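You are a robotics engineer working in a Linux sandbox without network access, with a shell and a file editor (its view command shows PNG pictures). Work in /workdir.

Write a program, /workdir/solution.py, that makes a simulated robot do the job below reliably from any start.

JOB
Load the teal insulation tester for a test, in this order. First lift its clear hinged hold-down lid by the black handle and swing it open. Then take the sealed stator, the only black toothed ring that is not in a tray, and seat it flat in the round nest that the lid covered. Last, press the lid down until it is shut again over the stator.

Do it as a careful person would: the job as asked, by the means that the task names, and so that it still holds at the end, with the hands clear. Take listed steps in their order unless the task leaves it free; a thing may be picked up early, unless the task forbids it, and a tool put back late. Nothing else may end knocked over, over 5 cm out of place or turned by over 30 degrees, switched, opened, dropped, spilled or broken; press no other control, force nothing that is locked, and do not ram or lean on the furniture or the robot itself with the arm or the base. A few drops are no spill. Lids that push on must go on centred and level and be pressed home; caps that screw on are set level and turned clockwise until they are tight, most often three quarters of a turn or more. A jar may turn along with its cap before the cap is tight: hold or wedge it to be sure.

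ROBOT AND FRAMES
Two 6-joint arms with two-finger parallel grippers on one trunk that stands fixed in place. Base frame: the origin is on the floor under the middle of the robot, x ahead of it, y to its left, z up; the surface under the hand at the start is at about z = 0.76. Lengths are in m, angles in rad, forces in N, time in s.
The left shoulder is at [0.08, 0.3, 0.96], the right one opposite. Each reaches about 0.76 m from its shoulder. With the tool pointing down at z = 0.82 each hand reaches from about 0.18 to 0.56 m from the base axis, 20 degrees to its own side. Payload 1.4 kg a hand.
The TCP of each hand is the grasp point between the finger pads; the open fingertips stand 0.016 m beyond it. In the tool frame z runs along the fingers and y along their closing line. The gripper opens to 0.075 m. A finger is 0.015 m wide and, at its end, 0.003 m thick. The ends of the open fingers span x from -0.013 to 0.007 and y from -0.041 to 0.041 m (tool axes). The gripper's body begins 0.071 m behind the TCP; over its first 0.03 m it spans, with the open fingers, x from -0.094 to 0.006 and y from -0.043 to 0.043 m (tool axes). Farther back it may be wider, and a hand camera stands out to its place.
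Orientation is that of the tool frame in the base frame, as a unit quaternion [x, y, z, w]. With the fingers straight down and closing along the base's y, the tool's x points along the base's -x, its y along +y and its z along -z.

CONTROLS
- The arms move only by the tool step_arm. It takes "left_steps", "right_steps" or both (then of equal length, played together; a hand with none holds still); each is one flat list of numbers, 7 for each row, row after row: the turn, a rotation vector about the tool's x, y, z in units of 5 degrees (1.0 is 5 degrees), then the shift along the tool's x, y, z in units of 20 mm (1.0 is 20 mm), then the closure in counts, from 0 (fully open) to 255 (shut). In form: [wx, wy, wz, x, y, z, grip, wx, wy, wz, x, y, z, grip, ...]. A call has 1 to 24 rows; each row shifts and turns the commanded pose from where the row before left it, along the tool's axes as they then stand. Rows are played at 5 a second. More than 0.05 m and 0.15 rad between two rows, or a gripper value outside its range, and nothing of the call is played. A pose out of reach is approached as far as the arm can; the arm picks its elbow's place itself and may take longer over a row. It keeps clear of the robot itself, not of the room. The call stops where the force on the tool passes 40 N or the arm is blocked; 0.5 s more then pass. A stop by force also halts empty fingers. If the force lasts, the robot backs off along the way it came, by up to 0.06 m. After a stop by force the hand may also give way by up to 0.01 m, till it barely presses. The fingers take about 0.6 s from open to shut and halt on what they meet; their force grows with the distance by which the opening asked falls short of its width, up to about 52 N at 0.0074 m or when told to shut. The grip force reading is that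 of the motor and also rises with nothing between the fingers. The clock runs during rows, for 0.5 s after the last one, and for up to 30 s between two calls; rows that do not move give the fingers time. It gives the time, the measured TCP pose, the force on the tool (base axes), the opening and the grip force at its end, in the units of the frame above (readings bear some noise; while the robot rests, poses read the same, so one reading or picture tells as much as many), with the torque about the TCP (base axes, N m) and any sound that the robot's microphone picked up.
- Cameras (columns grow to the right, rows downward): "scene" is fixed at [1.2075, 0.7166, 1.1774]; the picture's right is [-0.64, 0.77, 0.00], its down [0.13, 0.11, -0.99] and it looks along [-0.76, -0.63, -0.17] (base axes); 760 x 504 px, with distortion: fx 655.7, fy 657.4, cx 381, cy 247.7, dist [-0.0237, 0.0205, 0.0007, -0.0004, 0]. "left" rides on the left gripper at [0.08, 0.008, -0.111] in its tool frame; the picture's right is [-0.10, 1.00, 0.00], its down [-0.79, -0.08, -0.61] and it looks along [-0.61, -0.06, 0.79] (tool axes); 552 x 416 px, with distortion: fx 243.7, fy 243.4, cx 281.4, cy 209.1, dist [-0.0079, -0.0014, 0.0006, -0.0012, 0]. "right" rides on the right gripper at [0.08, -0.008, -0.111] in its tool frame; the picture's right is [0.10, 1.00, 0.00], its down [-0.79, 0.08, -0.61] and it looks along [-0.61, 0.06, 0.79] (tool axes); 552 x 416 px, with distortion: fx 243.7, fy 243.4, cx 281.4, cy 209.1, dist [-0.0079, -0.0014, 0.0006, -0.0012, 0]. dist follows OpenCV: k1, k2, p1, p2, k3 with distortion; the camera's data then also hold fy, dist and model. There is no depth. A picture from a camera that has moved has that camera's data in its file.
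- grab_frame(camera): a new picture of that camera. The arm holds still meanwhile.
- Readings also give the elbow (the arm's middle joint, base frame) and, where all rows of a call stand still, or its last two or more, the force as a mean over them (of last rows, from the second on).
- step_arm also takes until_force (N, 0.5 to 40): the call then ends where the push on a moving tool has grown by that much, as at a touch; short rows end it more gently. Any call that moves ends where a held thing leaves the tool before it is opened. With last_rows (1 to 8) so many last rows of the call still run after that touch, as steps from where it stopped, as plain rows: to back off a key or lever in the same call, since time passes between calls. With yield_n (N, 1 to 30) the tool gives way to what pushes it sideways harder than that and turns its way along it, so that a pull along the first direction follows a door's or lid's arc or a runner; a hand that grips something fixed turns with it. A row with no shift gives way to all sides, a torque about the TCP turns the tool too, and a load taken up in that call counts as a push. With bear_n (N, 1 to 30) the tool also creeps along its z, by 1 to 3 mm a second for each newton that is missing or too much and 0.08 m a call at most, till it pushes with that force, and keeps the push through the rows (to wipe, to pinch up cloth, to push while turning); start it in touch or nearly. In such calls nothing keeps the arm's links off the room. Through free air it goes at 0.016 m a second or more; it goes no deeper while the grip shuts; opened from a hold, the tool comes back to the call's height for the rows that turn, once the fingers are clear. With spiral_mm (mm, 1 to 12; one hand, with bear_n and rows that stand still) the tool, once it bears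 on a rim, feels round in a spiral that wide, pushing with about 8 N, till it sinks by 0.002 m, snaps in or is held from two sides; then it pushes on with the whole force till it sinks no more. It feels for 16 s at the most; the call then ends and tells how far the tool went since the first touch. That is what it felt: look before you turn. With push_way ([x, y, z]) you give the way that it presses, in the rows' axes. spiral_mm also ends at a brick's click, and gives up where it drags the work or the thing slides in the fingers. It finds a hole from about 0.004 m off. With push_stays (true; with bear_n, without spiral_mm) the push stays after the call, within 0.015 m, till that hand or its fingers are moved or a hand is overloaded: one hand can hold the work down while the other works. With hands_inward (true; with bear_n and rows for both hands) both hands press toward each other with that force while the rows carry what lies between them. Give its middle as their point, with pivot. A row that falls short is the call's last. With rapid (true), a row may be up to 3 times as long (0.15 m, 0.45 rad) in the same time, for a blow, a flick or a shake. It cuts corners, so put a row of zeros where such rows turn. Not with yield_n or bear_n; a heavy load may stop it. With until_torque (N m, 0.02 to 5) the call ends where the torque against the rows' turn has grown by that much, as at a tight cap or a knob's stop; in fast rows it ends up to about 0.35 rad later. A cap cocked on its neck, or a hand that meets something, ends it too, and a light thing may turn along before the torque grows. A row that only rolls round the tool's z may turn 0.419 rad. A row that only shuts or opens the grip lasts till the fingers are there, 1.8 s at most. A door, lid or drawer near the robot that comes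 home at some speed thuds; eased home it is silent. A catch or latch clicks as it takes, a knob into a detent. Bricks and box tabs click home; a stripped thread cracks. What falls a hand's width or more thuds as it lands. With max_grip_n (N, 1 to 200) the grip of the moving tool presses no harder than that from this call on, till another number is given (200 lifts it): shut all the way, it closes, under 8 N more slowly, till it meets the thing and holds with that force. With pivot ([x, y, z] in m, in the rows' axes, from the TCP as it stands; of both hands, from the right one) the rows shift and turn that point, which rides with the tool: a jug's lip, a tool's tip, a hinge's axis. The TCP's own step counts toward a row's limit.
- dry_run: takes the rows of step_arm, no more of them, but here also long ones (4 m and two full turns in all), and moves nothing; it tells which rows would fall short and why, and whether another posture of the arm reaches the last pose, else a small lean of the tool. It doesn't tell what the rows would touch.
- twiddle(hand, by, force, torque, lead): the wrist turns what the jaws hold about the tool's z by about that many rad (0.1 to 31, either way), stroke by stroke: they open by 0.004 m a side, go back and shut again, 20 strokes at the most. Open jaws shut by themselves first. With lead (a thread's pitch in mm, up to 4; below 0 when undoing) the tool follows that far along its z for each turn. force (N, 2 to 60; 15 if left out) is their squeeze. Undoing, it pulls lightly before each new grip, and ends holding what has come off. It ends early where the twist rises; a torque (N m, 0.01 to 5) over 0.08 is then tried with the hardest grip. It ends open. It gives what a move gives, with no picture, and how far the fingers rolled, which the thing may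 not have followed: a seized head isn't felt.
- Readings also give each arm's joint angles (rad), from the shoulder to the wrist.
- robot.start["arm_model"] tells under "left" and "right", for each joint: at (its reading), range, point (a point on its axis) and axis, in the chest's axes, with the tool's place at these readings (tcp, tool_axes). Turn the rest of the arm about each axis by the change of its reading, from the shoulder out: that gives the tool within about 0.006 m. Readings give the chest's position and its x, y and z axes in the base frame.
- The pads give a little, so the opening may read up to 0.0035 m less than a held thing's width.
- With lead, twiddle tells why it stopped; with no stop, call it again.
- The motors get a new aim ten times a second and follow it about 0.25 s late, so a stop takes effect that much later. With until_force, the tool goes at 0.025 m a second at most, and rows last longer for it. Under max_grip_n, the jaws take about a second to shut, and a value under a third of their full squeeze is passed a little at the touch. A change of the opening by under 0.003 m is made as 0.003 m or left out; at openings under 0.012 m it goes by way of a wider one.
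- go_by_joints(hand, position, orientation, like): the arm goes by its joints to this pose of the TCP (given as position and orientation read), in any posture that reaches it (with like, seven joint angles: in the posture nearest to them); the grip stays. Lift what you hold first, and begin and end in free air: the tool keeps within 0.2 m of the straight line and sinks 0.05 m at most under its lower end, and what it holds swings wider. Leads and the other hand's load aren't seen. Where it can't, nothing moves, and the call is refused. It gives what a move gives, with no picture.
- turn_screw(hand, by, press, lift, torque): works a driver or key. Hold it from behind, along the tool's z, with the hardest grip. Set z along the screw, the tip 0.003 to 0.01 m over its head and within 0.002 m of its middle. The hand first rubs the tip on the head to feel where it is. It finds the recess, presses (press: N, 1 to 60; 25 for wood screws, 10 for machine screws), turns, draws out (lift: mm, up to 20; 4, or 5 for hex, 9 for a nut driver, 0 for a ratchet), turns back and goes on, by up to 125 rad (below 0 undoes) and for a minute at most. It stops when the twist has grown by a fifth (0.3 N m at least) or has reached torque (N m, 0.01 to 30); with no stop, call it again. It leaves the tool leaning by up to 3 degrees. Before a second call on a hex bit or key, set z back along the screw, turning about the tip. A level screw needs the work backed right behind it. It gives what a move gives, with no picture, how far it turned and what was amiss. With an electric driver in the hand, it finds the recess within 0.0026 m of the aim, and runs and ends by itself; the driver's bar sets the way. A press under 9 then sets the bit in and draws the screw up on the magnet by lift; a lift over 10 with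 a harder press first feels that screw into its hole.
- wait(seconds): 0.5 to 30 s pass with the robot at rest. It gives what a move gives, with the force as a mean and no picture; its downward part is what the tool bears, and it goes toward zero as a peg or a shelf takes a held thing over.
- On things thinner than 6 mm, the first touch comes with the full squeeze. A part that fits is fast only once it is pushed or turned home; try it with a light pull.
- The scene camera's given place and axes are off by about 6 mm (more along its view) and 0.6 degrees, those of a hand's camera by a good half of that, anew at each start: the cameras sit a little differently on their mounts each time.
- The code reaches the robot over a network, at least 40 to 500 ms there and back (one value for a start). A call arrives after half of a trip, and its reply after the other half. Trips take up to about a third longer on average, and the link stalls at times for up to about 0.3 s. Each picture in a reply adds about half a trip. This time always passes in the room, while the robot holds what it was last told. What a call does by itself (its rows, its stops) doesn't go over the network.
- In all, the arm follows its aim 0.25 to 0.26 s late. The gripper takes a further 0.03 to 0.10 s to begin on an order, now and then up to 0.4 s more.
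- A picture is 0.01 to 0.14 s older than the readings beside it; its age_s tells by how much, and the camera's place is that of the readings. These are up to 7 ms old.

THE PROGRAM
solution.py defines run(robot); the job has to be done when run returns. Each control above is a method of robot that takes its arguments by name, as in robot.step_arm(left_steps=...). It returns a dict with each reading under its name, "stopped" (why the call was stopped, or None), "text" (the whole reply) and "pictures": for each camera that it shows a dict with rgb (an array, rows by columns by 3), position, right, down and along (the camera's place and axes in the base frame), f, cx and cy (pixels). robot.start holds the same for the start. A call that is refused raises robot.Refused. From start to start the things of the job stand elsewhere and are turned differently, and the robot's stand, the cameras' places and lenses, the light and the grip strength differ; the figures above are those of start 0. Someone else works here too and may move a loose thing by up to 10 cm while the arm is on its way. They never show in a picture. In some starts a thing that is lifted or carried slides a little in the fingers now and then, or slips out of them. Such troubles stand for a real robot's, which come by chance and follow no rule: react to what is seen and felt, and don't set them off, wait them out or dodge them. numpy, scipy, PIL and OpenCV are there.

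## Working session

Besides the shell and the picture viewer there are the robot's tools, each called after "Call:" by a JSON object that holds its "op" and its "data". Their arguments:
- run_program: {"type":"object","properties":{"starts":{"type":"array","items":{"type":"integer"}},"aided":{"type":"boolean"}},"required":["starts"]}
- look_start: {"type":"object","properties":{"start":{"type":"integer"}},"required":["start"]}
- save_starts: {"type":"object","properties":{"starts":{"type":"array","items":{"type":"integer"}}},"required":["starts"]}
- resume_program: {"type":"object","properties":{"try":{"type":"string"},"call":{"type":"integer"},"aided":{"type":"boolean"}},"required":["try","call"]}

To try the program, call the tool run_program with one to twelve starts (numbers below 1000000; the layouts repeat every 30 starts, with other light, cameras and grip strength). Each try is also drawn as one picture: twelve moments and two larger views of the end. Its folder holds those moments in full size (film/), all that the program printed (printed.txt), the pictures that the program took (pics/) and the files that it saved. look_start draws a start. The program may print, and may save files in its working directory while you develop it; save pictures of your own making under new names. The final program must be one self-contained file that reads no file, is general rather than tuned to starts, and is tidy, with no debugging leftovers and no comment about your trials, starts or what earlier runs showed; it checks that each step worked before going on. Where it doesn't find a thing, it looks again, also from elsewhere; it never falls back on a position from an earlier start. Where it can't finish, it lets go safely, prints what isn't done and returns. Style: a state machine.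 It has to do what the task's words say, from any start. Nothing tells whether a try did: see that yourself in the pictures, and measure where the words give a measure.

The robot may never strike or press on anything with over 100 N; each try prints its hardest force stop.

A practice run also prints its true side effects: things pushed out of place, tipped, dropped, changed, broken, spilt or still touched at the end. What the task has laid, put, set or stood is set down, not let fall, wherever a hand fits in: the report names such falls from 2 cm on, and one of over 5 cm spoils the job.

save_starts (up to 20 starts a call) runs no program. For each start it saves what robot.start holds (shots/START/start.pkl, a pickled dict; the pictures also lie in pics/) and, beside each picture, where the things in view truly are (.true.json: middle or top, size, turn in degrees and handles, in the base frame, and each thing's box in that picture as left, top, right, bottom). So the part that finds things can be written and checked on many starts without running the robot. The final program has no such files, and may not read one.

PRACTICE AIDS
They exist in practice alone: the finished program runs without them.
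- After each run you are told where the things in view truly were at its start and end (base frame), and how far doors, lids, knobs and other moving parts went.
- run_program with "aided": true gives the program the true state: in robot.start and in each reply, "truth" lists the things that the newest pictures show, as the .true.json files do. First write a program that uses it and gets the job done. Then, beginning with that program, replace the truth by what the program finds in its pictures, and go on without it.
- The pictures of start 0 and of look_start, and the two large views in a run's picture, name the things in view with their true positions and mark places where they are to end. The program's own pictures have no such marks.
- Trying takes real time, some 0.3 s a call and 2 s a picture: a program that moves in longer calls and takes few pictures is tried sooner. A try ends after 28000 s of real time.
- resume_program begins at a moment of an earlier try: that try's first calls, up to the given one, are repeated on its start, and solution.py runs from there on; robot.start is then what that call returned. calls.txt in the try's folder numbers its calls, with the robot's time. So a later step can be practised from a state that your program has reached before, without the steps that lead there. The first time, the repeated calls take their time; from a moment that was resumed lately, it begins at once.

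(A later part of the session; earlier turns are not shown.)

Call:
{"op": "run_program", "data": {"starts": [120,121,122,123,124,125,126,127,128,129,130,131], "aided": true}}

```text
start 120: the program ran to its end; ended at 244 s after 203 calls; force stops 0; side effects: none; picture: runs/018_start120/film.png
truly, at the start (base frame, m): tester lid middle [0.542, 0.065, 0.847], turned to -0.0 degrees (shut 0.0, open 95.0); sealed stator middle [0.349, -0.023, 0.773], turned 28.0 degrees; tester nest top [0.545, 0.065, 0.812], turned -90.0 degrees; ink pad middle [0.485, 0.365, 0.768], turned -90.0 degrees; marker pen middle [0.47, 0.235, 0.769], turned -8.0 degrees; pad of batch slips middle [0.325, 0.24, 0.764], turned -86.0 degrees; rubber stamp middle [0.31, 0.39, 0.799], turned -86.0 degrees; rag middle [0.33, -0.422, 0.769], its own corners [[0.25, -0.411, 0.761], [0.256, -0.497, 0.77], [0.418, -0.413, 0.766], [0.397, -0.359, 0.76]], 58% lying open; drip pan middle [0.527, -0.39, 0.768], turned -88.0 degrees; grooved block middle [0.31, -0.458, 0.765], turned -63.0 degrees; nozzle cap middle [0.52, -0.45, 0.784], turned -90.0 degrees; test button middle [0.51, -0.08, 0.814], slid to -0.0 (shut 0.0, open 0.004); contact pad middle [0.545, 0.065, 0.837], slid to -0.0 (shut 0.0, open 0.003); insulation tester cord middle [0.683, 0.27, 0.769]; sealant tube middle [0.378, -0.585, 0.77], turned 122.0 degrees; tester power switch middle [0.558, -0.03, 0.822], turned to -0.0 degrees (shut 0.0, open 50.0)
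truly, at the end (base frame, m): tester lid middle [0.539, 0.066, 0.847], turned to -0.0 degrees (shut 0.0, open 95.0); sealed stator middle [0.542, 0.066, 0.825], turned 85.0 degrees; tester nest top [0.542, 0.066, 0.812], turned -90.0 degrees; rag middle [0.33, -0.422, 0.769], its own corners [[0.25, -0.411, 0.761], [0.256, -0.497, 0.77], [0.418, -0.413, 0.766], [0.397, -0.359, 0.76]], 58% lying open; grooved block middle [0.31, -0.458, 0.765], turned -63.0 degrees; rubber stamp middle [0.31, 0.39, 0.799], turned -86.0 degrees; pad of batch slips middle [0.325, 0.24, 0.764], turned -86.0 degrees; sealant tube middle [0.378, -0.585, 0.77], turned 122.0 degrees; ink pad middle [0.485, 0.365, 0.768], turned -90.0 degrees; nozzle cap middle [0.52, -0.45, 0.784], turned -90.0 degrees; marker pen middle [0.47, 0.235, 0.769], turned -8.0 degrees; drip pan middle [0.527, -0.39, 0.768], turned -88.0 degrees; bare stator middle [0.34, -0.754, 0.802], turned -90.0 degrees; contact pad middle [0.542, 0.066, 0.838], slid to 0.001 (shut 0.0, open 0.003); bare stator middle [0.338, -0.756, 0.774], turned -109.0 degrees; bare stator middle [0.448, -0.756, 0.774], turned -58.0 degrees
truly, parts that move: tester lid turns from 0 (shut) to 95 (open) degrees: -0 at the start, -0 to 95 on the way, -0 at the end; test button slides from 0 (shut) to 4 (open) mm: -0 at the start, -0 to -0 on the way, -0 at the end; contact pad slides from 0 (shut) to 3 (open) mm: -0 at the start, -0 to 1 on the way, 1 at the end; tester power switch turns from 0 (shut) to 50 (open) degrees: -0 at the start, -0 to -0 on the way, -0 at the end; solvent spray trigger turns from 0 (shut) to 20 (open) degrees: -0 at the start, -0 to -0 on the way, -0 at the end
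Done: the stator is seated and the lid is shut.

start 121: the program ran to its end; ended at 305 s after 269 calls; force stops 0; side effects: none; picture: runs/018_start121/film.png
truly, at the start (base frame, m): tester lid middle [0.592, 0.065, 0.847], turned to -0.0 degrees (shut 0.0, open 95.0); sealed stator middle [0.441, -0.191, 0.773], turned 125.0 degrees; tester nest top [0.595, 0.065, 0.812], turned -90.0 degrees; pad of batch slips middle [0.375, 0.24, 0.764], turned -86.0 degrees; rubber stamp middle [0.36, 0.39, 0.799], turned -86.0 degrees; rag middle [0.38, -0.422, 0.769], its own corners [[0.3, -0.411, 0.761], [0.306, -0.497, 0.77], [0.468, -0.413, 0.766], [0.447, -0.359, 0.76]], 58% lying open; ink pad middle [0.535, 0.365, 0.768], turned -90.0 degrees; marker pen middle [0.52, 0.235, 0.769], turned -8.0 degrees; grooved block middle [0.36, -0.458, 0.765], turned -63.0 degrees; drip pan middle [0.577, -0.39, 0.768], turned -88.0 degrees; nozzle cap middle [0.57, -0.45, 0.784], turned -90.0 degrees; test button middle [0.56, -0.08, 0.814], slid to -0.0 (shut 0.0, open 0.004); contact pad middle [0.595, 0.065, 0.837], slid to -0.0 (shut 0.0, open 0.003); sealant tube middle [0.428, -0.585, 0.77], turned 122.0 degrees; tester power switch middle [0.608, -0.03, 0.822], turned to -0.0 degrees (shut 0.0, open 50.0); insulation tester cord middle [0.733, 0.27, 0.769]
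truly, at the end (base frame, m): tester lid middle [0.592, 0.065, 0.847], turned to -0.0 degrees (shut 0.0, open 95.0); sealed stator middle [0.596, 0.065, 0.825], turned -141.0 degrees; tester nest top [0.595, 0.065, 0.812], turned -90.0 degrees; rubber stamp middle [0.36, 0.39, 0.799], turned -86.0 degrees; grooved block middle [0.36, -0.458, 0.765], turned -63.0 degrees; rag middle [0.38, -0.422, 0.769], its own corners [[0.3, -0.411, 0.761], [0.306, -0.497, 0.77], [0.468, -0.413, 0.766], [0.447, -0.359, 0.76]], 58% lying open; pad of batch slips middle [0.375, 0.24, 0.764], turned -86.0 degrees; sealant tube middle [0.428, -0.585, 0.77], turned 122.0 degrees; ink pad middle [0.535, 0.365, 0.768], turned -90.0 degrees; marker pen middle [0.52, 0.235, 0.769], turned -8.0 degrees; nozzle cap middle [0.57, -0.45, 0.784], turned -90.0 degrees; drip pan middle [0.577, -0.39, 0.768], turned -88.0 degrees; bare stator middle [0.39, -0.754, 0.802], turned -90.0 degrees; bare stator middle [0.388, -0.756, 0.774], turned -109.0 degrees; contact pad middle [0.595, 0.065, 0.838], slid to 0.001 (shut 0.0, open 0.003); bare stator middle [0.498, -0.756, 0.774], turned -58.0 degrees
truly, parts that move: tester lid turns from 0 (shut) to 95 (open) degrees: -0 at the start, -0 to 95 on the way, -0 at the end; test button slides from 0 (shut) to 4 (open) mm: -0 at the start, -0 to -0 on the way, -0 at the end; contact pad slides from 0 (shut) to 3 (open) mm: -0 at the start, -0 to 1 on the way, 1 at the end; tester power switch turns from 0 (shut) to 50 (open) degrees: -0 at the start, -0 to -0 on the way, -0 at the end; solvent spray trigger turns from 0 (shut) to 20 (open) degrees: -0 at the start, -0 to -0 on the way, -0 at the end
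Done: the stator is seated and the lid is shut.

start 122: the program ran to its end; ended at 406 s after 335 calls; force stops 0; side effects: none; picture: runs/018_start122/film.png
truly, at the start (base frame, m): tester lid middle [0.592, 0.065, 0.847], turned to -0.0 degrees (shut 0.0, open 95.0); sealed stator middle [0.428, -0.097, 0.773], turned 47.0 degrees; tester nest top [0.595, 0.065, 0.812], turned -90.0 degrees; rubber stamp middle [0.36, 0.39, 0.799], turned -86.0 degrees; pad of batch slips middle [0.375, 0.24, 0.764], turned -86.0 degrees; rag middle [0.38, -0.422, 0.769], its own corners [[0.3, -0.411, 0.761], [0.306, -0.497, 0.77], [0.468, -0.413, 0.766], [0.447, -0.359, 0.76]], 58% lying open; ink pad middle [0.535, 0.365, 0.768], turned -90.0 degrees; marker pen middle [0.52, 0.235, 0.769], turned -8.0 degrees; grooved block middle [0.36, -0.458, 0.765], turned -63.0 degrees; drip pan middle [0.577, -0.39, 0.768], turned -88.0 degrees; test button middle [0.56, -0.08, 0.814], slid to -0.0 (shut 0.0, open 0.004); sealant tube middle [0.428, -0.585, 0.77], turned 122.0 degrees; contact pad middle [0.595, 0.065, 0.837], slid to -0.0 (shut 0.0, open 0.003); tester power switch middle [0.608, -0.03, 0.822], turned to -0.0 degrees (shut 0.0, open 50.0); insulation tester cord middle [0.733, 0.27, 0.769]; insulation tester plug middle [0.76, 0.383, 0.835], turned 0.0 degrees
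truly, at the end (base frame, m): tester lid middle [0.671, 0.065, 0.925], turned to 95.0 degrees (shut 0.0, open 95.0); sealed stator middle [0.494, 0.083, 0.799], turned 87.0 degrees; tester nest top [0.595, 0.065, 0.812], turned -90.0 degrees; rubber stamp middle [0.36, 0.39, 0.799], turned -86.0 degrees; grooved block middle [0.36, -0.458, 0.765], turned -63.0 degrees; rag middle [0.38, -0.422, 0.769], its own corners [[0.3, -0.411, 0.761], [0.306, -0.497, 0.77], [0.468, -0.413, 0.766], [0.447, -0.359, 0.76]], 58% lying open; pad of batch slips middle [0.375, 0.24, 0.764], turned -86.0 degrees; sealant tube middle [0.428, -0.585, 0.77], turned 122.0 degrees; ink pad middle [0.535, 0.365, 0.768], turned -90.0 degrees; marker pen middle [0.52, 0.235, 0.769], turned -8.0 degrees; nozzle cap middle [0.57, -0.45, 0.784], turned -90.0 degrees; drip pan middle [0.577, -0.39, 0.768], turned -88.0 degrees; bare stator middle [0.39, -0.754, 0.802], turned -90.0 degrees; bare stator middle [0.388, -0.756, 0.774], turned -109.0 degrees; bare stator middle [0.498, -0.756, 0.774], turned -58.0 degrees; contact pad middle [0.66, 0.065, 0.923], slid to -0.0 (shut 0.0, open 0.003)
truly, parts that move: tester lid turns from 0 (shut) to 95 (open) degrees: -0 at the start, -0 to 95 on the way, 95 at the end; test button slides from 0 (shut) to 4 (open) mm: -0 at the start, -0 to -0 on the way, -0 at the end; contact pad slides from 0 (shut) to 3 (open) mm: -0 at the start, -0 to -0 on the way, -0 at the end; tester power switch turns from 0 (shut) to 50 (open) degrees: -0 at the start, -0 to -0 on the way, -0 at the end; solvent spray trigger turns from 0 (shut) to 20 (open) degrees: -0 at the start, -0 to -0 on the way, -0 at the end; tool drawer slides from 0 (shut) to 300 (open)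 mm: 0 at the start, 0 to 0 on the way, 0 at the end
Not done: seat the stator, shut the lid

start 123: the program ran to its end; ended at 301 s after 288 calls; force stops 0; side effects: none; picture: runs/018_start123/film.png
truly, at the start (base frame, m): tester lid middle [0.542, 0.065, 0.847], turned to -0.0 degrees (shut 0.0, open 95.0); sealed stator middle [0.328, -0.197, 0.773], turned 6.0 degrees; tester nest top [0.545, 0.065, 0.812], turned -90.0 degrees; marker pen middle [0.47, 0.235, 0.769], turned -8.0 degrees; pad of batch slips middle [0.325, 0.24, 0.764], turned -86.0 degrees; ink pad middle [0.485, 0.365, 0.768], turned -90.0 degrees; rubber stamp middle [0.31, 0.39, 0.799], turned -86.0 degrees; rag middle [0.33, -0.422, 0.769], its own corners [[0.25, -0.411, 0.761], [0.256, -0.497, 0.77], [0.418, -0.413, 0.766], [0.397, -0.359, 0.76]], 58% lying open; drip pan middle [0.527, -0.39, 0.768], turned -88.0 degrees; grooved block middle [0.31, -0.458, 0.765], turned -63.0 degrees; nozzle cap middle [0.52, -0.45, 0.784], turned -90.0 degrees; test button middle [0.51, -0.08, 0.814], slid to -0.0 (shut 0.0, open 0.004); contact pad middle [0.545, 0.065, 0.837], slid to -0.0 (shut 0.0, open 0.003); insulation tester cord middle [0.683, 0.27, 0.769]; sealant tube middle [0.378, -0.585, 0.77], turned 122.0 degrees; tester power switch middle [0.558, -0.03, 0.822], turned to -0.0 degrees (shut 0.0, open 50.0)
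truly, at the end (base frame, m): tester lid middle [0.542, 0.065, 0.847], turned to -0.0 degrees (shut 0.0, open 95.0); sealed stator middle [0.544, 0.066, 0.825], turned -141.0 degrees; tester nest top [0.545, 0.065, 0.812], turned -90.0 degrees; rag middle [0.33, -0.422, 0.769], its own corners [[0.25, -0.411, 0.761], [0.256, -0.497, 0.77], [0.418, -0.413, 0.766], [0.397, -0.359, 0.76]], 58% lying open; grooved block middle [0.31, -0.458, 0.765], turned -63.0 degrees; rubber stamp middle [0.31, 0.39, 0.799], turned -86.0 degrees; pad of batch slips middle [0.325, 0.24, 0.764], turned -86.0 degrees; ink pad middle [0.485, 0.365, 0.768], turned -90.0 degrees; sealant tube middle [0.378, -0.585, 0.77], turned 122.0 degrees; marker pen middle [0.47, 0.235, 0.769], turned -8.0 degrees; nozzle cap middle [0.52, -0.45, 0.784], turned -90.0 degrees; drip pan middle [0.527, -0.39, 0.768], turned -88.0 degrees; contact pad middle [0.545, 0.065, 0.838], slid to 0.001 (shut 0.0, open 0.003); bare stator middle [0.34, -0.754, 0.802], turned -90.0 degrees; bare stator middle [0.338, -0.756, 0.774], turned -109.0 degrees; insulation tester plug middle [0.71, 0.383, 0.835], turned 0.0 degrees
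truly, parts that move: tester lid turns from 0 (shut) to 95 (open) degrees: -0 at the start, -0 to 95 on the way, -0 at the end; test button slides from 0 (shut) to 4 (open) mm: -0 at the start, -0 to -0 on the way, -0 at the end; contact pad slides from 0 (shut) to 3 (open) mm: -0 at the start, -0 to 1 on the way, 1 at the end; tester power switch turns from 0 (shut) to 50 (open) degrees: -0 at the start, -0 to -0 on the way, -0 at the end; solvent spray trigger turns from 0 (shut) to 20 (open) degrees: -0 at the start, -0 to -0 on the way, -0 at the end; tool drawer slides from 0 (shut) to 300 (open) mm: 0 at the start, 0 to 0 on the way, 0 at the end
Done: the stator is seated and the lid is shut.

start 124: the program ran to its end; ended at 370 s after 368 calls; force stops 0; side effects: none; picture: runs/018_start124/film.png
truly, at the start (base frame, m): tester lid middle [0.492, 0.065, 0.847], turned to -0.0 degrees (shut 0.0, open 95.0); sealed stator middle [0.249, -0.019, 0.773], turned 23.0 degrees; tester nest top [0.495, 0.065, 0.812], turned -90.0 degrees; marker pen middle [0.42, 0.235, 0.769], turned -8.0 degrees; ink pad middle [0.435, 0.365, 0.768], turned -90.0 degrees; drip pan middle [0.477, -0.39, 0.768], turned -88.0 degrees; pad of batch slips middle [0.275, 0.24, 0.764], turned -86.0 degrees; rubber stamp middle [0.26, 0.39, 0.799], turned -86.0 degrees; nozzle cap middle [0.47, -0.45, 0.784], turned -90.0 degrees; rag middle [0.28, -0.422, 0.769], its own corners [[0.2, -0.411, 0.761], [0.206, -0.497, 0.77], [0.368, -0.413, 0.766], [0.347, -0.359, 0.76]], 58% lying open; test button middle [0.46, -0.08, 0.814], slid to -0.0 (shut 0.0, open 0.004); contact pad middle [0.495, 0.065, 0.837], slid to -0.0 (shut 0.0, open 0.003); insulation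 tester cord middle [0.633, 0.27, 0.769]; parts brush middle [0.67, -0.35, 0.777], turned -82.0 degrees; tester power switch middle [0.508, -0.03, 0.822], turned to -0.0 degrees (shut 0.0, open 50.0); sealant tube middle [0.328, -0.585, 0.77], turned 122.0 degrees
truly, at the end (base frame, m): tester lid middle [0.571, 0.065, 0.925], turned to 95.0 degrees (shut 0.0, open 95.0); sealed stator middle [0.496, 0.065, 0.827], turned 178.0 degrees; tester nest top [0.495, 0.065, 0.812], turned -90.0 degrees; rag middle [0.28, -0.422, 0.769], its own corners [[0.2, -0.411, 0.761], [0.206, -0.497, 0.77], [0.368, -0.413, 0.766], [0.347, -0.359, 0.76]], 58% lying open; nozzle cap middle [0.47, -0.45, 0.784], turned -90.0 degrees; rubber stamp middle [0.26, 0.39, 0.799], turned -86.0 degrees; pad of batch slips middle [0.275, 0.24, 0.764], turned -86.0 degrees; sealant tube middle [0.328, -0.585, 0.77], turned 122.0 degrees; drip pan middle [0.477, -0.39, 0.768], turned -88.0 degrees; contact pad middle [0.56, 0.065, 0.923], slid to -0.0 (shut 0.0, open 0.003); insulation tester cord middle [0.633, 0.27, 0.769]; bare stator middle [0.29, -0.754, 0.802], turned -90.0 degrees; bare stator middle [0.398, -0.756, 0.774], turned -58.0 degrees; bare stator middle [0.288, -0.756, 0.774], turned -109.0 degrees; bare stator middle [0.51, -0.755, 0.802], turned 160.0 degrees; parts brush middle [0.67, -0.35, 0.777], turned -82.0 degrees
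truly, parts that move: tester lid turns from 0 (shut) to 95 (open) degrees: -0 at the start, -0 to 95 on the way, 95 at the end; test button slides from 0 (shut) to 4 (open) mm: -0 at the start, -0 to -0 on the way, -0 at the end; contact pad slides from 0 (shut) to 3 (open) mm: -0 at the start, -0 to -0 on the way, -0 at the end; tester power switch turns from 0 (shut) to 50 (open) degrees: -0 at the start, -0 to -0 on the way, -0 at the end; solvent spray trigger turns from 0 (shut) to 20 (open) degrees: -0 at the start, -0 to -0 on the way, -0 at the end
Not done: seat the stator, shut the lid

start 125: the program ran to its end; ended at 217 s after 206 calls; force stops 0; side effects: none; picture: runs/018_start125/film.png
truly, at the start (base frame, m): tester lid middle [0.542, 0.065, 0.847], turned to -0.0 degrees (shut 0.0, open 95.0); sealed stator middle [0.391, -0.012, 0.773], turned 108.0 degrees; tester nest top [0.545, 0.065, 0.812], turned -90.0 degrees; marker pen middle [0.47, 0.235, 0.769], turned -8.0 degrees; pad of batch slips middle [0.325, 0.24, 0.764], turned -86.0 degrees; ink pad middle [0.485, 0.365, 0.768], turned -90.0 degrees; rubber stamp middle [0.31, 0.39, 0.799], turned -86.0 degrees; rag middle [0.33, -0.422, 0.769], its own corners [[0.25, -0.411, 0.761], [0.256, -0.497, 0.77], [0.418, -0.413, 0.766], [0.397, -0.359, 0.76]], 58% lying open; drip pan middle [0.527, -0.39, 0.768], turned -88.0 degrees; grooved block middle [0.31, -0.458, 0.765], turned -63.0 degrees; nozzle cap middle [0.52, -0.45, 0.784], turned -90.0 degrees; test button middle [0.51, -0.08, 0.814], slid to -0.0 (shut 0.0, open 0.004); contact pad middle [0.545, 0.065, 0.837], slid to -0.0 (shut 0.0, open 0.003); insulation tester cord middle [0.683, 0.27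, 0.769]; tester power switch middle [0.558, -0.03, 0.822], turned to -0.0 degrees (shut 0.0, open 50.0); insulation tester plug middle [0.71, 0.383, 0.835], turned 0.0 degrees
truly, at the end (base frame, m): tester lid middle [0.542, 0.065, 0.847], turned to -0.0 degrees (shut 0.0, open 95.0); sealed stator middle [0.546, 0.064, 0.827], turned 89.0 degrees; tester nest top [0.545, 0.065, 0.812], turned -90.0 degrees; rubber stamp middle [0.31, 0.39, 0.799], turned -86.0 degrees; rag middle [0.33, -0.422, 0.769], its own corners [[0.25, -0.411, 0.761], [0.256, -0.497, 0.77], [0.418, -0.413, 0.766], [0.397, -0.359, 0.76]], 58% lying open; grooved block middle [0.31, -0.458, 0.765], turned -63.0 degrees; pad of batch slips middle [0.325, 0.24, 0.764], turned -86.0 degrees; ink pad middle [0.485, 0.365, 0.768], turned -90.0 degrees; sealant tube middle [0.378, -0.585, 0.77], turned 122.0 degrees; marker pen middle [0.47, 0.235, 0.769], turned -8.0 degrees; nozzle cap middle [0.52, -0.45, 0.784], turned -90.0 degrees; drip pan middle [0.527, -0.39, 0.768], turned -88.0 degrees; bare stator middle [0.34, -0.754, 0.802], turned -90.0 degrees; contact pad middle [0.545, 0.065, 0.838], slid to 0.0014 (shut 0.0, open 0.003); bare stator middle [0.338, -0.756, 0.774], turned -109.0 degrees; bare stator middle [0.448, -0.756, 0.774], turned -58.0 degrees
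truly, parts that move: tester lid turns from 0 (shut) to 95 (open) degrees: -0 at the start, -0 to 95 on the way, -0 at the end; test button slides from 0 (shut) to 4 (open) mm: -0 at the start, -0 to -0 on the way, -0 at the end; contact pad slides from 0 (shut) to 3 (open) mm: -0 at the start, -0 to 1.4 on the way, 1.4 at the end; tester power switch turns from 0 (shut) to 50 (open) degrees: -0 at the start, -0 to -0 on the way, -0 at the end; solvent spray trigger turns from 0 (shut) to 20 (open) degrees: -0 at the start, -0 to -0 on the way, -0 at the end
Done: the stator is seated and the lid is shut.

start 126: the program ran to its end; ended at 207 s after 199 calls; force stops 0; side effects: none; picture: runs/018_start126/film.png
truly, at the start (base frame, m): tester lid middle [0.542, 0.115, 0.847], turned to -0.0 degrees (shut 0.0, open 95.0); sealed stator middle [0.363, 0.035, 0.773], turned -169.0 degrees; tester nest top [0.545, 0.115, 0.812], turned -90.0 degrees; marker pen middle [0.47, 0.285, 0.769], turned -8.0 degrees; pad of batch slips middle [0.325, 0.29, 0.764], turned -86.0 degrees; rag middle [0.33, -0.372, 0.769], its own corners [[0.25, -0.361, 0.761], [0.256, -0.447, 0.77], [0.418, -0.363, 0.766], [0.397, -0.309, 0.76]], 58% lying open; ink pad middle [0.485, 0.415, 0.768], turned -90.0 degrees; grooved block middle [0.31, -0.408, 0.765], turned -63.0 degrees; drip pan middle [0.527, -0.34, 0.768], turned -88.0 degrees; nozzle cap middle [0.52, -0.4, 0.784], turned -90.0 degrees; rubber stamp middle [0.31, 0.44, 0.799], turned -86.0 degrees; contact pad middle [0.545, 0.115, 0.837], slid to -0.0 (shut 0.0, open 0.003); sealant tube middle [0.378, -0.535, 0.77], turned 122.0 degrees; test button middle [0.51, -0.03, 0.814], slid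 to -0.0 (shut 0.0, open 0.004); insulation tester cord middle [0.683, 0.32, 0.769]; insulation tester middle [0.58, 0.06, 0.827], turned -90.0 degrees
truly, at the end (base frame, m): tester lid middle [0.542, 0.115, 0.847], turned to -0.0 degrees (shut 0.0, open 95.0); sealed stator middle [0.545, 0.115, 0.825], turned -138.0 degrees; tester nest top [0.545, 0.115, 0.812], turned -90.0 degrees; sealant tube middle [0.378, -0.535, 0.77], turned 122.0 degrees; pad of batch slips middle [0.325, 0.29, 0.764], turned -86.0 degrees; rag middle [0.33, -0.372, 0.769], its own corners [[0.25, -0.361, 0.761], [0.256, -0.447, 0.77], [0.418, -0.363, 0.766], [0.397, -0.309, 0.76]], 58% lying open; rubber stamp middle [0.31, 0.44, 0.799], turned -86.0 degrees; marker pen middle [0.47, 0.285, 0.769], turned -8.0 degrees; ink pad middle [0.485, 0.415, 0.768], turned -90.0 degrees; nozzle cap middle [0.52, -0.4, 0.784], turned -90.0 degrees; bare stator middle [0.34, -0.704, 0.802], turned -90.0 degrees; drip pan middle [0.527, -0.34, 0.768], turned -88.0 degrees; bare stator middle [0.338, -0.706, 0.774], turned -109.0 degrees; contact pad middle [0.545, 0.115, 0.838], slid to 0.001 (shut 0.0, open 0.003); bare stator middle [0.448, -0.706, 0.774], turned -58.0 degrees; bare stator middle [0.56, -0.705, 0.802], turned 160.0 degrees
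truly, parts that move: tester lid turns from 0 (shut) to 95 (open) degrees: -0 at the start, -0 to 95 on the way, -0 at the end; contact pad slides from 0 (shut) to 3 (open) mm: -0 at the start, -0 to 1 on the way, 1 at the end; test button slides from 0 (shut) to 4 (open) mm: -0 at the start, -0 to -0 on the way, -0 at the end; tester power switch turns from 0 (shut) to 50 (open) degrees: -0 at the start, -0 to -0 on the way, -0 at the end; solvent spray trigger turns from 0 (shut) to 20 (open) degrees: -0 at the start, -0 to -0 on the way, -0 at the end
Done: the stator is seated and the lid is shut.

start 127: the program ran to its end; ended at 507 s after 370 calls; force stops 0; side effects: none; picture: runs/018_start127/film.png
truly, at the start (base frame, m): tester lid middle [0.592, 0.065, 0.847], turned to -0.0 degrees (shut 0.0, open 95.0); sealed stator middle [0.422, -0.149, 0.773], turned -164.0 degrees; tester nest top [0.595, 0.065, 0.812], turned -90.0 degrees; pad of batch slips middle [0.375, 0.24, 0.764], turned -86.0 degrees; rubber stamp middle [0.36, 0.39, 0.799], turned -86.0 degrees; rag middle [0.38, -0.422, 0.769], its own corners [[0.3, -0.411, 0.761], [0.306, -0.497, 0.77], [0.468, -0.413, 0.766], [0.447, -0.359, 0.76]], 58% lying open; ink pad middle [0.535, 0.365, 0.768], turned -90.0 degrees; marker pen middle [0.52, 0.235, 0.769], turned -8.0 degrees; grooved block middle [0.36, -0.458, 0.765], turned -63.0 degrees; drip pan middle [0.577, -0.39, 0.768], turned -88.0 degrees; nozzle cap middle [0.57, -0.45, 0.784], turned -90.0 degrees; test button middle [0.56, -0.08, 0.814], slid to -0.0 (shut 0.0, open 0.004); contact pad middle [0.595, 0.065, 0.837], slid to -0.0 (shut 0.0, open 0.003); sealant tube middle [0.428, -0.585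, 0.77], turned 122.0 degrees; tester power switch middle [0.608, -0.03, 0.822], turned to -0.0 degrees (shut 0.0, open 50.0); insulation tester cord middle [0.733, 0.27, 0.769]
truly, at the end (base frame, m): tester lid middle [0.671, 0.065, 0.925], turned to 95.0 degrees (shut 0.0, open 95.0); sealed stator middle [0.596, 0.064, 0.825], turned -140.0 degrees; tester nest top [0.595, 0.065, 0.812], turned -90.0 degrees; rag middle [0.38, -0.422, 0.769], its own corners [[0.3, -0.411, 0.761], [0.306, -0.497, 0.77], [0.468, -0.413, 0.766], [0.447, -0.359, 0.76]], 58% lying open; grooved block middle [0.36, -0.458, 0.765], turned -63.0 degrees; pad of batch slips middle [0.375, 0.24, 0.764], turned -86.0 degrees; sealant tube middle [0.428, -0.585, 0.77], turned 122.0 degrees; nozzle cap middle [0.57, -0.45, 0.784], turned -90.0 degrees; drip pan middle [0.577, -0.39, 0.768], turned -88.0 degrees; bare stator middle [0.39, -0.754, 0.802], turned -90.0 degrees; bare stator middle [0.388, -0.756, 0.774], turned -109.0 degrees; contact pad middle [0.66, 0.065, 0.923], slid to -0.0 (shut 0.0, open 0.003); bare stator middle [0.498, -0.756, 0.774], turned -58.0 degrees; insulation tester cord middle [0.733, 0.27, 0.769]; bare stator middle [0.61, -0.755, 0.802], turned 160.0 degrees; bare stator middle [0.608, -0.755, 0.774], turned -7.0 degrees
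truly, parts that move: tester lid turns from 0 (shut) to 95 (open) degrees: -0 at the start, -0 to 95 on the way, 95 at the end; test button slides from 0 (shut) to 4 (open) mm: -0 at the start, -0 to -0 on the way, -0 at the end; contact pad slides from 0 (shut) to 3 (open) mm: -0 at the start, -0 to -0 on the way, -0 at the end; tester power switch turns from 0 (shut) to 50 (open) degrees: -0 at the start, -0 to -0 on the way, -0 at the end; solvent spray trigger turns from 0 (shut) to 20 (open) degrees: -0 at the start, -0 to -0 on the way, -0 at the end; tool drawer slides from 0 (shut) to 300 (open) mm: 0 at the start, 0 to 0 on the way, 0 at the end
Not done: seat the stator, shut the lid

start 128: the program ran to its end; ended at 433 s after 315 calls; force stops 0; side effects: none; picture: runs/018_start128/film.png
truly, at the start (base frame, m): tester lid middle [0.492, 0.015, 0.847], turned to -0.0 degrees (shut 0.0, open 95.0); sealed stator middle [0.254, -0.23, 0.773], turned 56.0 degrees; tester nest top [0.495, 0.015, 0.812], turned -90.0 degrees; ink pad middle [0.435, 0.315, 0.768], turned -90.0 degrees; marker pen middle [0.42, 0.185, 0.769], turned -8.0 degrees; rubber stamp middle [0.26, 0.34, 0.799], turned -86.0 degrees; test button middle [0.46, -0.13, 0.814], slid to -0.0 (shut 0.0, open 0.004); drip pan middle [0.477, -0.44, 0.768], turned -88.0 degrees; pad of batch slips middle [0.275, 0.19, 0.764], turned -86.0 degrees; nozzle cap middle [0.47, -0.5, 0.784], turned -90.0 degrees; rag middle [0.28, -0.472, 0.769], its own corners [[0.2, -0.461, 0.761], [0.206, -0.547, 0.77], [0.368, -0.463, 0.766], [0.347, -0.409, 0.76]], 58% lying open; tester power switch middle [0.508, -0.08, 0.822], turned to -0.0 degrees (shut 0.0, open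 50.0); insulation tester cord middle [0.633, 0.22, 0.769]; contact pad middle [0.495, 0.015, 0.837], slid to -0.0 (shut 0.0, open 0.003); parts brush middle [0.67, -0.4, 0.777], turned -82.0 degrees; solvent spray middle [0.705, -0.265, 0.895], turned -82.0 degrees
truly, at the end (base frame, m): tester lid middle [0.571, 0.015, 0.925], turned to 95.0 degrees (shut 0.0, open 95.0); sealed stator middle [0.467, 0.015, 0.834], turned 128.0 degrees; tester nest top [0.495, 0.015, 0.812], turned -90.0 degrees; rubber stamp middle [0.26, 0.34, 0.799], turned -86.0 degrees; rag middle [0.28, -0.472, 0.769], its own corners [[0.2, -0.461, 0.761], [0.206, -0.547, 0.77], [0.368, -0.463, 0.766], [0.347, -0.409, 0.76]], 58% lying open; ink pad middle [0.435, 0.315, 0.768], turned -90.0 degrees; nozzle cap middle [0.47, -0.5, 0.784], turned -90.0 degrees; drip pan middle [0.477, -0.44, 0.768], turned -88.0 degrees; marker pen middle [0.42, 0.185, 0.769], turned -8.0 degrees; pad of batch slips middle [0.275, 0.19, 0.764], turned -86.0 degrees; sealant tube middle [0.328, -0.635, 0.77], turned 122.0 degrees; insulation tester plug middle [0.66, 0.333, 0.835], turned 0.0 degrees; insulation tester cord middle [0.633, 0.22, 0.769]; contact pad middle [0.56, 0.015, 0.923], slid to -0.0 (shut 0.0, open 0.003); parts brush middle [0.67, -0.4, 0.777], turned -82.0 degrees; test button middle [0.46, -0.13, 0.814], slid to -0.0 (shut 0.0, open 0.004)
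truly, parts that move: tester lid turns from 0 (shut) to 95 (open) degrees: -0 at the start, -0 to 95 on the way, 95 at the end; test button slides from 0 (shut) to 4 (open) mm: -0 at the start, -0 to -0 on the way, -0 at the end; tester power switch turns from 0 (shut) to 50 (open) degrees: -0 at the start, -0 to -0 on the way, -0 at the end; contact pad slides from 0 (shut) to 3 (open) mm: -0 at the start, -0 to -0 on the way, -0 at the end; solvent spray trigger turns from 0 (shut) to 20 (open) degrees: -0 at the start, -0 to -0 on the way, -0 at the end
Not done: seat the stator, shut the lid

start 129: the program ran to its end; ended at 308 s after 262 calls; force stops 0; side effects: none; picture: runs/018_start129/film.png
truly, at the start (base frame, m): tester lid middle [0.542, 0.115, 0.847], turned to -0.0 degrees (shut 0.0, open 95.0); sealed stator middle [0.357, 0.061, 0.773], turned 170.0 degrees; tester nest top [0.545, 0.115, 0.812], turned -90.0 degrees; marker pen middle [0.47, 0.285, 0.769], turned -8.0 degrees; pad of batch slips middle [0.325, 0.29, 0.764], turned -86.0 degrees; rag middle [0.33, -0.372, 0.769], its own corners [[0.25, -0.361, 0.761], [0.256, -0.447, 0.77], [0.418, -0.363, 0.766], [0.397, -0.309, 0.76]], 58% lying open; ink pad middle [0.485, 0.415, 0.768], turned -90.0 degrees; grooved block middle [0.31, -0.408, 0.765], turned -63.0 degrees; drip pan middle [0.527, -0.34, 0.768], turned -88.0 degrees; rubber stamp middle [0.31, 0.44, 0.799], turned -86.0 degrees; contact pad middle [0.545, 0.115, 0.837], slid to -0.0 (shut 0.0, open 0.003); sealant tube middle [0.378, -0.535, 0.77], turned 122.0 degrees; test button middle [0.51, -0.03, 0.814], slid to -0.0 (shut 0.0, open 0.004); insulation tester cord middle [0.683,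 0.32, 0.769]; insulation tester middle [0.58, 0.06, 0.827], turned -90.0 degrees; tester power switch middle [0.558, 0.02, 0.822], turned to -0.0 degrees (shut 0.0, open 50.0)
truly, at the end (base frame, m): tester lid middle [0.621, 0.115, 0.925], turned to 95.0 degrees (shut 0.0, open 95.0); sealed stator middle [0.522, 0.114, 0.834], turned -138.0 degrees; tester nest top [0.545, 0.115, 0.812], turned -90.0 degrees; pad of batch slips middle [0.325, 0.29, 0.764], turned -86.0 degrees; sealant tube middle [0.378, -0.535, 0.77], turned 122.0 degrees; rag middle [0.33, -0.372, 0.769], its own corners [[0.25, -0.361, 0.761], [0.256, -0.447, 0.77], [0.418, -0.363, 0.766], [0.397, -0.309, 0.76]], 58% lying open; marker pen middle [0.47, 0.285, 0.769], turned -8.0 degrees; rubber stamp middle [0.31, 0.44, 0.799], turned -86.0 degrees; ink pad middle [0.485, 0.415, 0.768], turned -90.0 degrees; nozzle cap middle [0.52, -0.4, 0.784], turned -90.0 degrees; bare stator middle [0.34, -0.704, 0.802], turned -90.0 degrees; drip pan middle [0.527, -0.34, 0.768], turned -88.0 degrees; bare stator middle [0.338, -0.706, 0.774], turned -109.0 degrees; contact pad middle [0.61, 0.115, 0.923], slid to -0.0 (shut 0.0, open 0.003); bare stator middle [0.448, -0.706, 0.774], turned -58.0 degrees; bare stator middle [0.56, -0.705, 0.802], turned 160.0 degrees
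truly, parts that move: tester lid turns from 0 (shut) to 95 (open) degrees: -0 at the start, -0 to 95 on the way, 95 at the end; contact pad slides from 0 (shut) to 3 (open) mm: -0 at the start, -0 to -0 on the way, -0 at the end; test button slides from 0 (shut) to 4 (open) mm: -0 at the start, -0 to -0 on the way, -0 at the end; tester power switch turns from 0 (shut) to 50 (open) degrees: -0 at the start, -0 to -0 on the way, -0 at the end; solvent spray trigger turns from 0 (shut) to 20 (open) degrees: -0 at the start, -0 to -0 on the way, -0 at the end; tool drawer slides from 0 (shut) to 300 (open) mm: 0 at the start, 0 to 0 on the way, 0 at the end
Not done: seat the stator, shut the lid

start 130: the program ran to its end; ended at 248 s after 220 calls; force stops 0; side effects: none; picture: runs/018_start130/film.png
truly, at the start (base frame, m): tester lid middle [0.492, 0.015, 0.847], turned to -0.0 degrees (shut 0.0, open 95.0); sealed stator middle [0.24, -0.169, 0.773], turned -38.0 degrees; tester nest top [0.495, 0.015, 0.812], turned -90.0 degrees; ink pad middle [0.435, 0.315, 0.768], turned -90.0 degrees; marker pen middle [0.42, 0.185, 0.769], turned -8.0 degrees; rubber stamp middle [0.26, 0.34, 0.799], turned -86.0 degrees; test button middle [0.46, -0.13, 0.814], slid to -0.0 (shut 0.0, open 0.004); drip pan middle [0.477, -0.44, 0.768], turned -88.0 degrees; pad of batch slips middle [0.275, 0.19, 0.764], turned -86.0 degrees; nozzle cap middle [0.47, -0.5, 0.784], turned -90.0 degrees; rag middle [0.28, -0.472, 0.769], its own corners [[0.2, -0.461, 0.761], [0.206, -0.547, 0.77], [0.368, -0.463, 0.766], [0.347, -0.409, 0.76]], 58% lying open; tester power switch middle [0.508, -0.08, 0.822], turned to -0.0 degrees (shut 0.0, open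 50.0); insulation tester plug middle [0.66, 0.333, 0.835], turned 0.0 degrees; insulation tester cord middle [0.633, 0.22, 0.769]; contact pad middle [0.495, 0.015, 0.837], slid to -0.0 (shut 0.0, open 0.003); parts brush middle [0.67, -0.4, 0.777], turned -82.0 degrees
truly, at the end (base frame, m): tester lid middle [0.492, 0.015, 0.847], turned to -0.0 degrees (shut 0.0, open 95.0); sealed stator middle [0.494, 0.015, 0.825], turned 38.0 degrees; tester nest top [0.495, 0.015, 0.812], turned -90.0 degrees; rag middle [0.28, -0.472, 0.769], its own corners [[0.2, -0.461, 0.761], [0.206, -0.547, 0.77], [0.368, -0.463, 0.766], [0.347, -0.409, 0.76]], 58% lying open; rubber stamp middle [0.26, 0.34, 0.799], turned -86.0 degrees; ink pad middle [0.435, 0.315, 0.768], turned -90.0 degrees; grooved block middle [0.26, -0.508, 0.765], turned -63.0 degrees; nozzle cap middle [0.47, -0.5, 0.784], turned -90.0 degrees; drip pan middle [0.477, -0.44, 0.768], turned -88.0 degrees; marker pen middle [0.42, 0.185, 0.769], turned -8.0 degrees; pad of batch slips middle [0.275, 0.19, 0.764], turned -86.0 degrees; sealant tube middle [0.328, -0.635, 0.77], turned 122.0 degrees; insulation tester plug middle [0.66, 0.333, 0.835], turned 0.0 degrees; insulation tester cord middle [0.633, 0.22, 0.769]; contact pad middle [0.495, 0.015, 0.838], slid to 0.001 (shut 0.0, open 0.003); parts brush middle [0.67, -0.4, 0.777], turned -82.0 degrees
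truly, parts that move: tester lid turns from 0 (shut) to 95 (open) degrees: -0 at the start, -0 to 95 on the way, -0 at the end; test button slides from 0 (shut) to 4 (open) mm: -0 at the start, -0 to -0 on the way, -0 at the end; tester power switch turns from 0 (shut) to 50 (open) degrees: -0 at the start, -0 to -0 on the way, -0 at the end; contact pad slides from 0 (shut) to 3 (open) mm: -0 at the start, -0 to 1 on the way, 1 at the end; solvent spray trigger turns from 0 (shut) to 20 (open) degrees: -0 at the start, -0 to -0 on the way, -0 at the end
Done: the stator is seated and the lid is shut.

start 131: the program ran to its end; ended at 282 s after 207 calls; force stops 0; side effects: none; picture: runs/018_start131/film.png
truly, at the start (base frame, m): tester lid middle [0.542, 0.065, 0.847], turned to -0.0 degrees (shut 0.0, open 95.0); sealed stator middle [0.314, -0.145, 0.773], turned 14.0 degrees; tester nest top [0.545, 0.065, 0.812], turned -90.0 degrees; ink pad middle [0.485, 0.365, 0.768], turned -90.0 degrees; marker pen middle [0.47, 0.235, 0.769], turned -8.0 degrees; pad of batch slips middle [0.325, 0.24, 0.764], turned -86.0 degrees; rubber stamp middle [0.31, 0.39, 0.799], turned -86.0 degrees; rag middle [0.33, -0.422, 0.769], its own corners [[0.25, -0.411, 0.761], [0.256, -0.497, 0.77], [0.418, -0.413, 0.766], [0.397, -0.359, 0.76]], 58% lying open; drip pan middle [0.527, -0.39, 0.768], turned -88.0 degrees; grooved block middle [0.31, -0.458, 0.765], turned -63.0 degrees; nozzle cap middle [0.52, -0.45, 0.784], turned -90.0 degrees; test button middle [0.51, -0.08, 0.814], slid to -0.0 (shut 0.0, open 0.004); contact pad middle [0.545, 0.065, 0.837], slid to -0.0 (shut 0.0, open 0.003); insulation tester cord middle [0.683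, 0.27, 0.769]; sealant tube middle [0.378, -0.585, 0.77], turned 122.0 degrees; tester power switch middle [0.558, -0.03, 0.822], turned to -0.0 degrees (shut 0.0, open 50.0)
truly, at the end (base frame, m): tester lid middle [0.542, 0.065, 0.848], turned to 0.4 degrees (shut 0.0, open 95.0); sealed stator middle [0.546, 0.064, 0.827], turned 82.0 degrees; tester nest top [0.545, 0.065, 0.812], turned -90.0 degrees; rag middle [0.33, -0.422, 0.769], its own corners [[0.25, -0.411, 0.761], [0.256, -0.497, 0.77], [0.418, -0.413, 0.766], [0.397, -0.359, 0.76]], 58% lying open; rubber stamp middle [0.31, 0.39, 0.799], turned -86.0 degrees; grooved block middle [0.31, -0.458, 0.765], turned -63.0 degrees; pad of batch slips middle [0.325, 0.24, 0.764], turned -86.0 degrees; ink pad middle [0.485, 0.365, 0.768], turned -90.0 degrees; sealant tube middle [0.378, -0.585, 0.77], turned 122.0 degrees; nozzle cap middle [0.52, -0.45, 0.784], turned -90.0 degrees; marker pen middle [0.47, 0.235, 0.769], turned -8.0 degrees; drip pan middle [0.527, -0.39, 0.768], turned -88.0 degrees; bare stator middle [0.34, -0.754, 0.802], turned -90.0 degrees; contact pad middle [0.545, 0.065, 0.839], slid to 0.001 (shut 0.0, open 0.003); bare stator middle [0.338, -0.756, 0.774], turned -109.0 degrees; bare stator middle [0.448, -0.756, 0.774], turned -58.0 degrees
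truly, parts that move: tester lid turns from 0 (shut) to 95 (open) degrees: -0 at the start, -0 to 95 on the way, 0.4 at the end; test button slides from 0 (shut) to 4 (open) mm: -0 at the start, -0 to -0 on the way, -0 at the end; contact pad slides from 0 (shut) to 3 (open) mm: -0 at the start, -0 to 1.5 on the way, 1 at the end; tester power switch turns from 0 (shut) to 50 (open) degrees: -0 at the start, -0 to -0 on the way, -0 at the end; solvent spray trigger turns from 0 (shut) to 20 (open) degrees: -0 at the start, -0 to -0 on the way, -0 at the end; tool drawer slides from 0 (shut) to 300 (open) mm: 0 at the start, 0 to 0 on the way, 0 at the end
Done: the stator is seated and the lid is shut.
```

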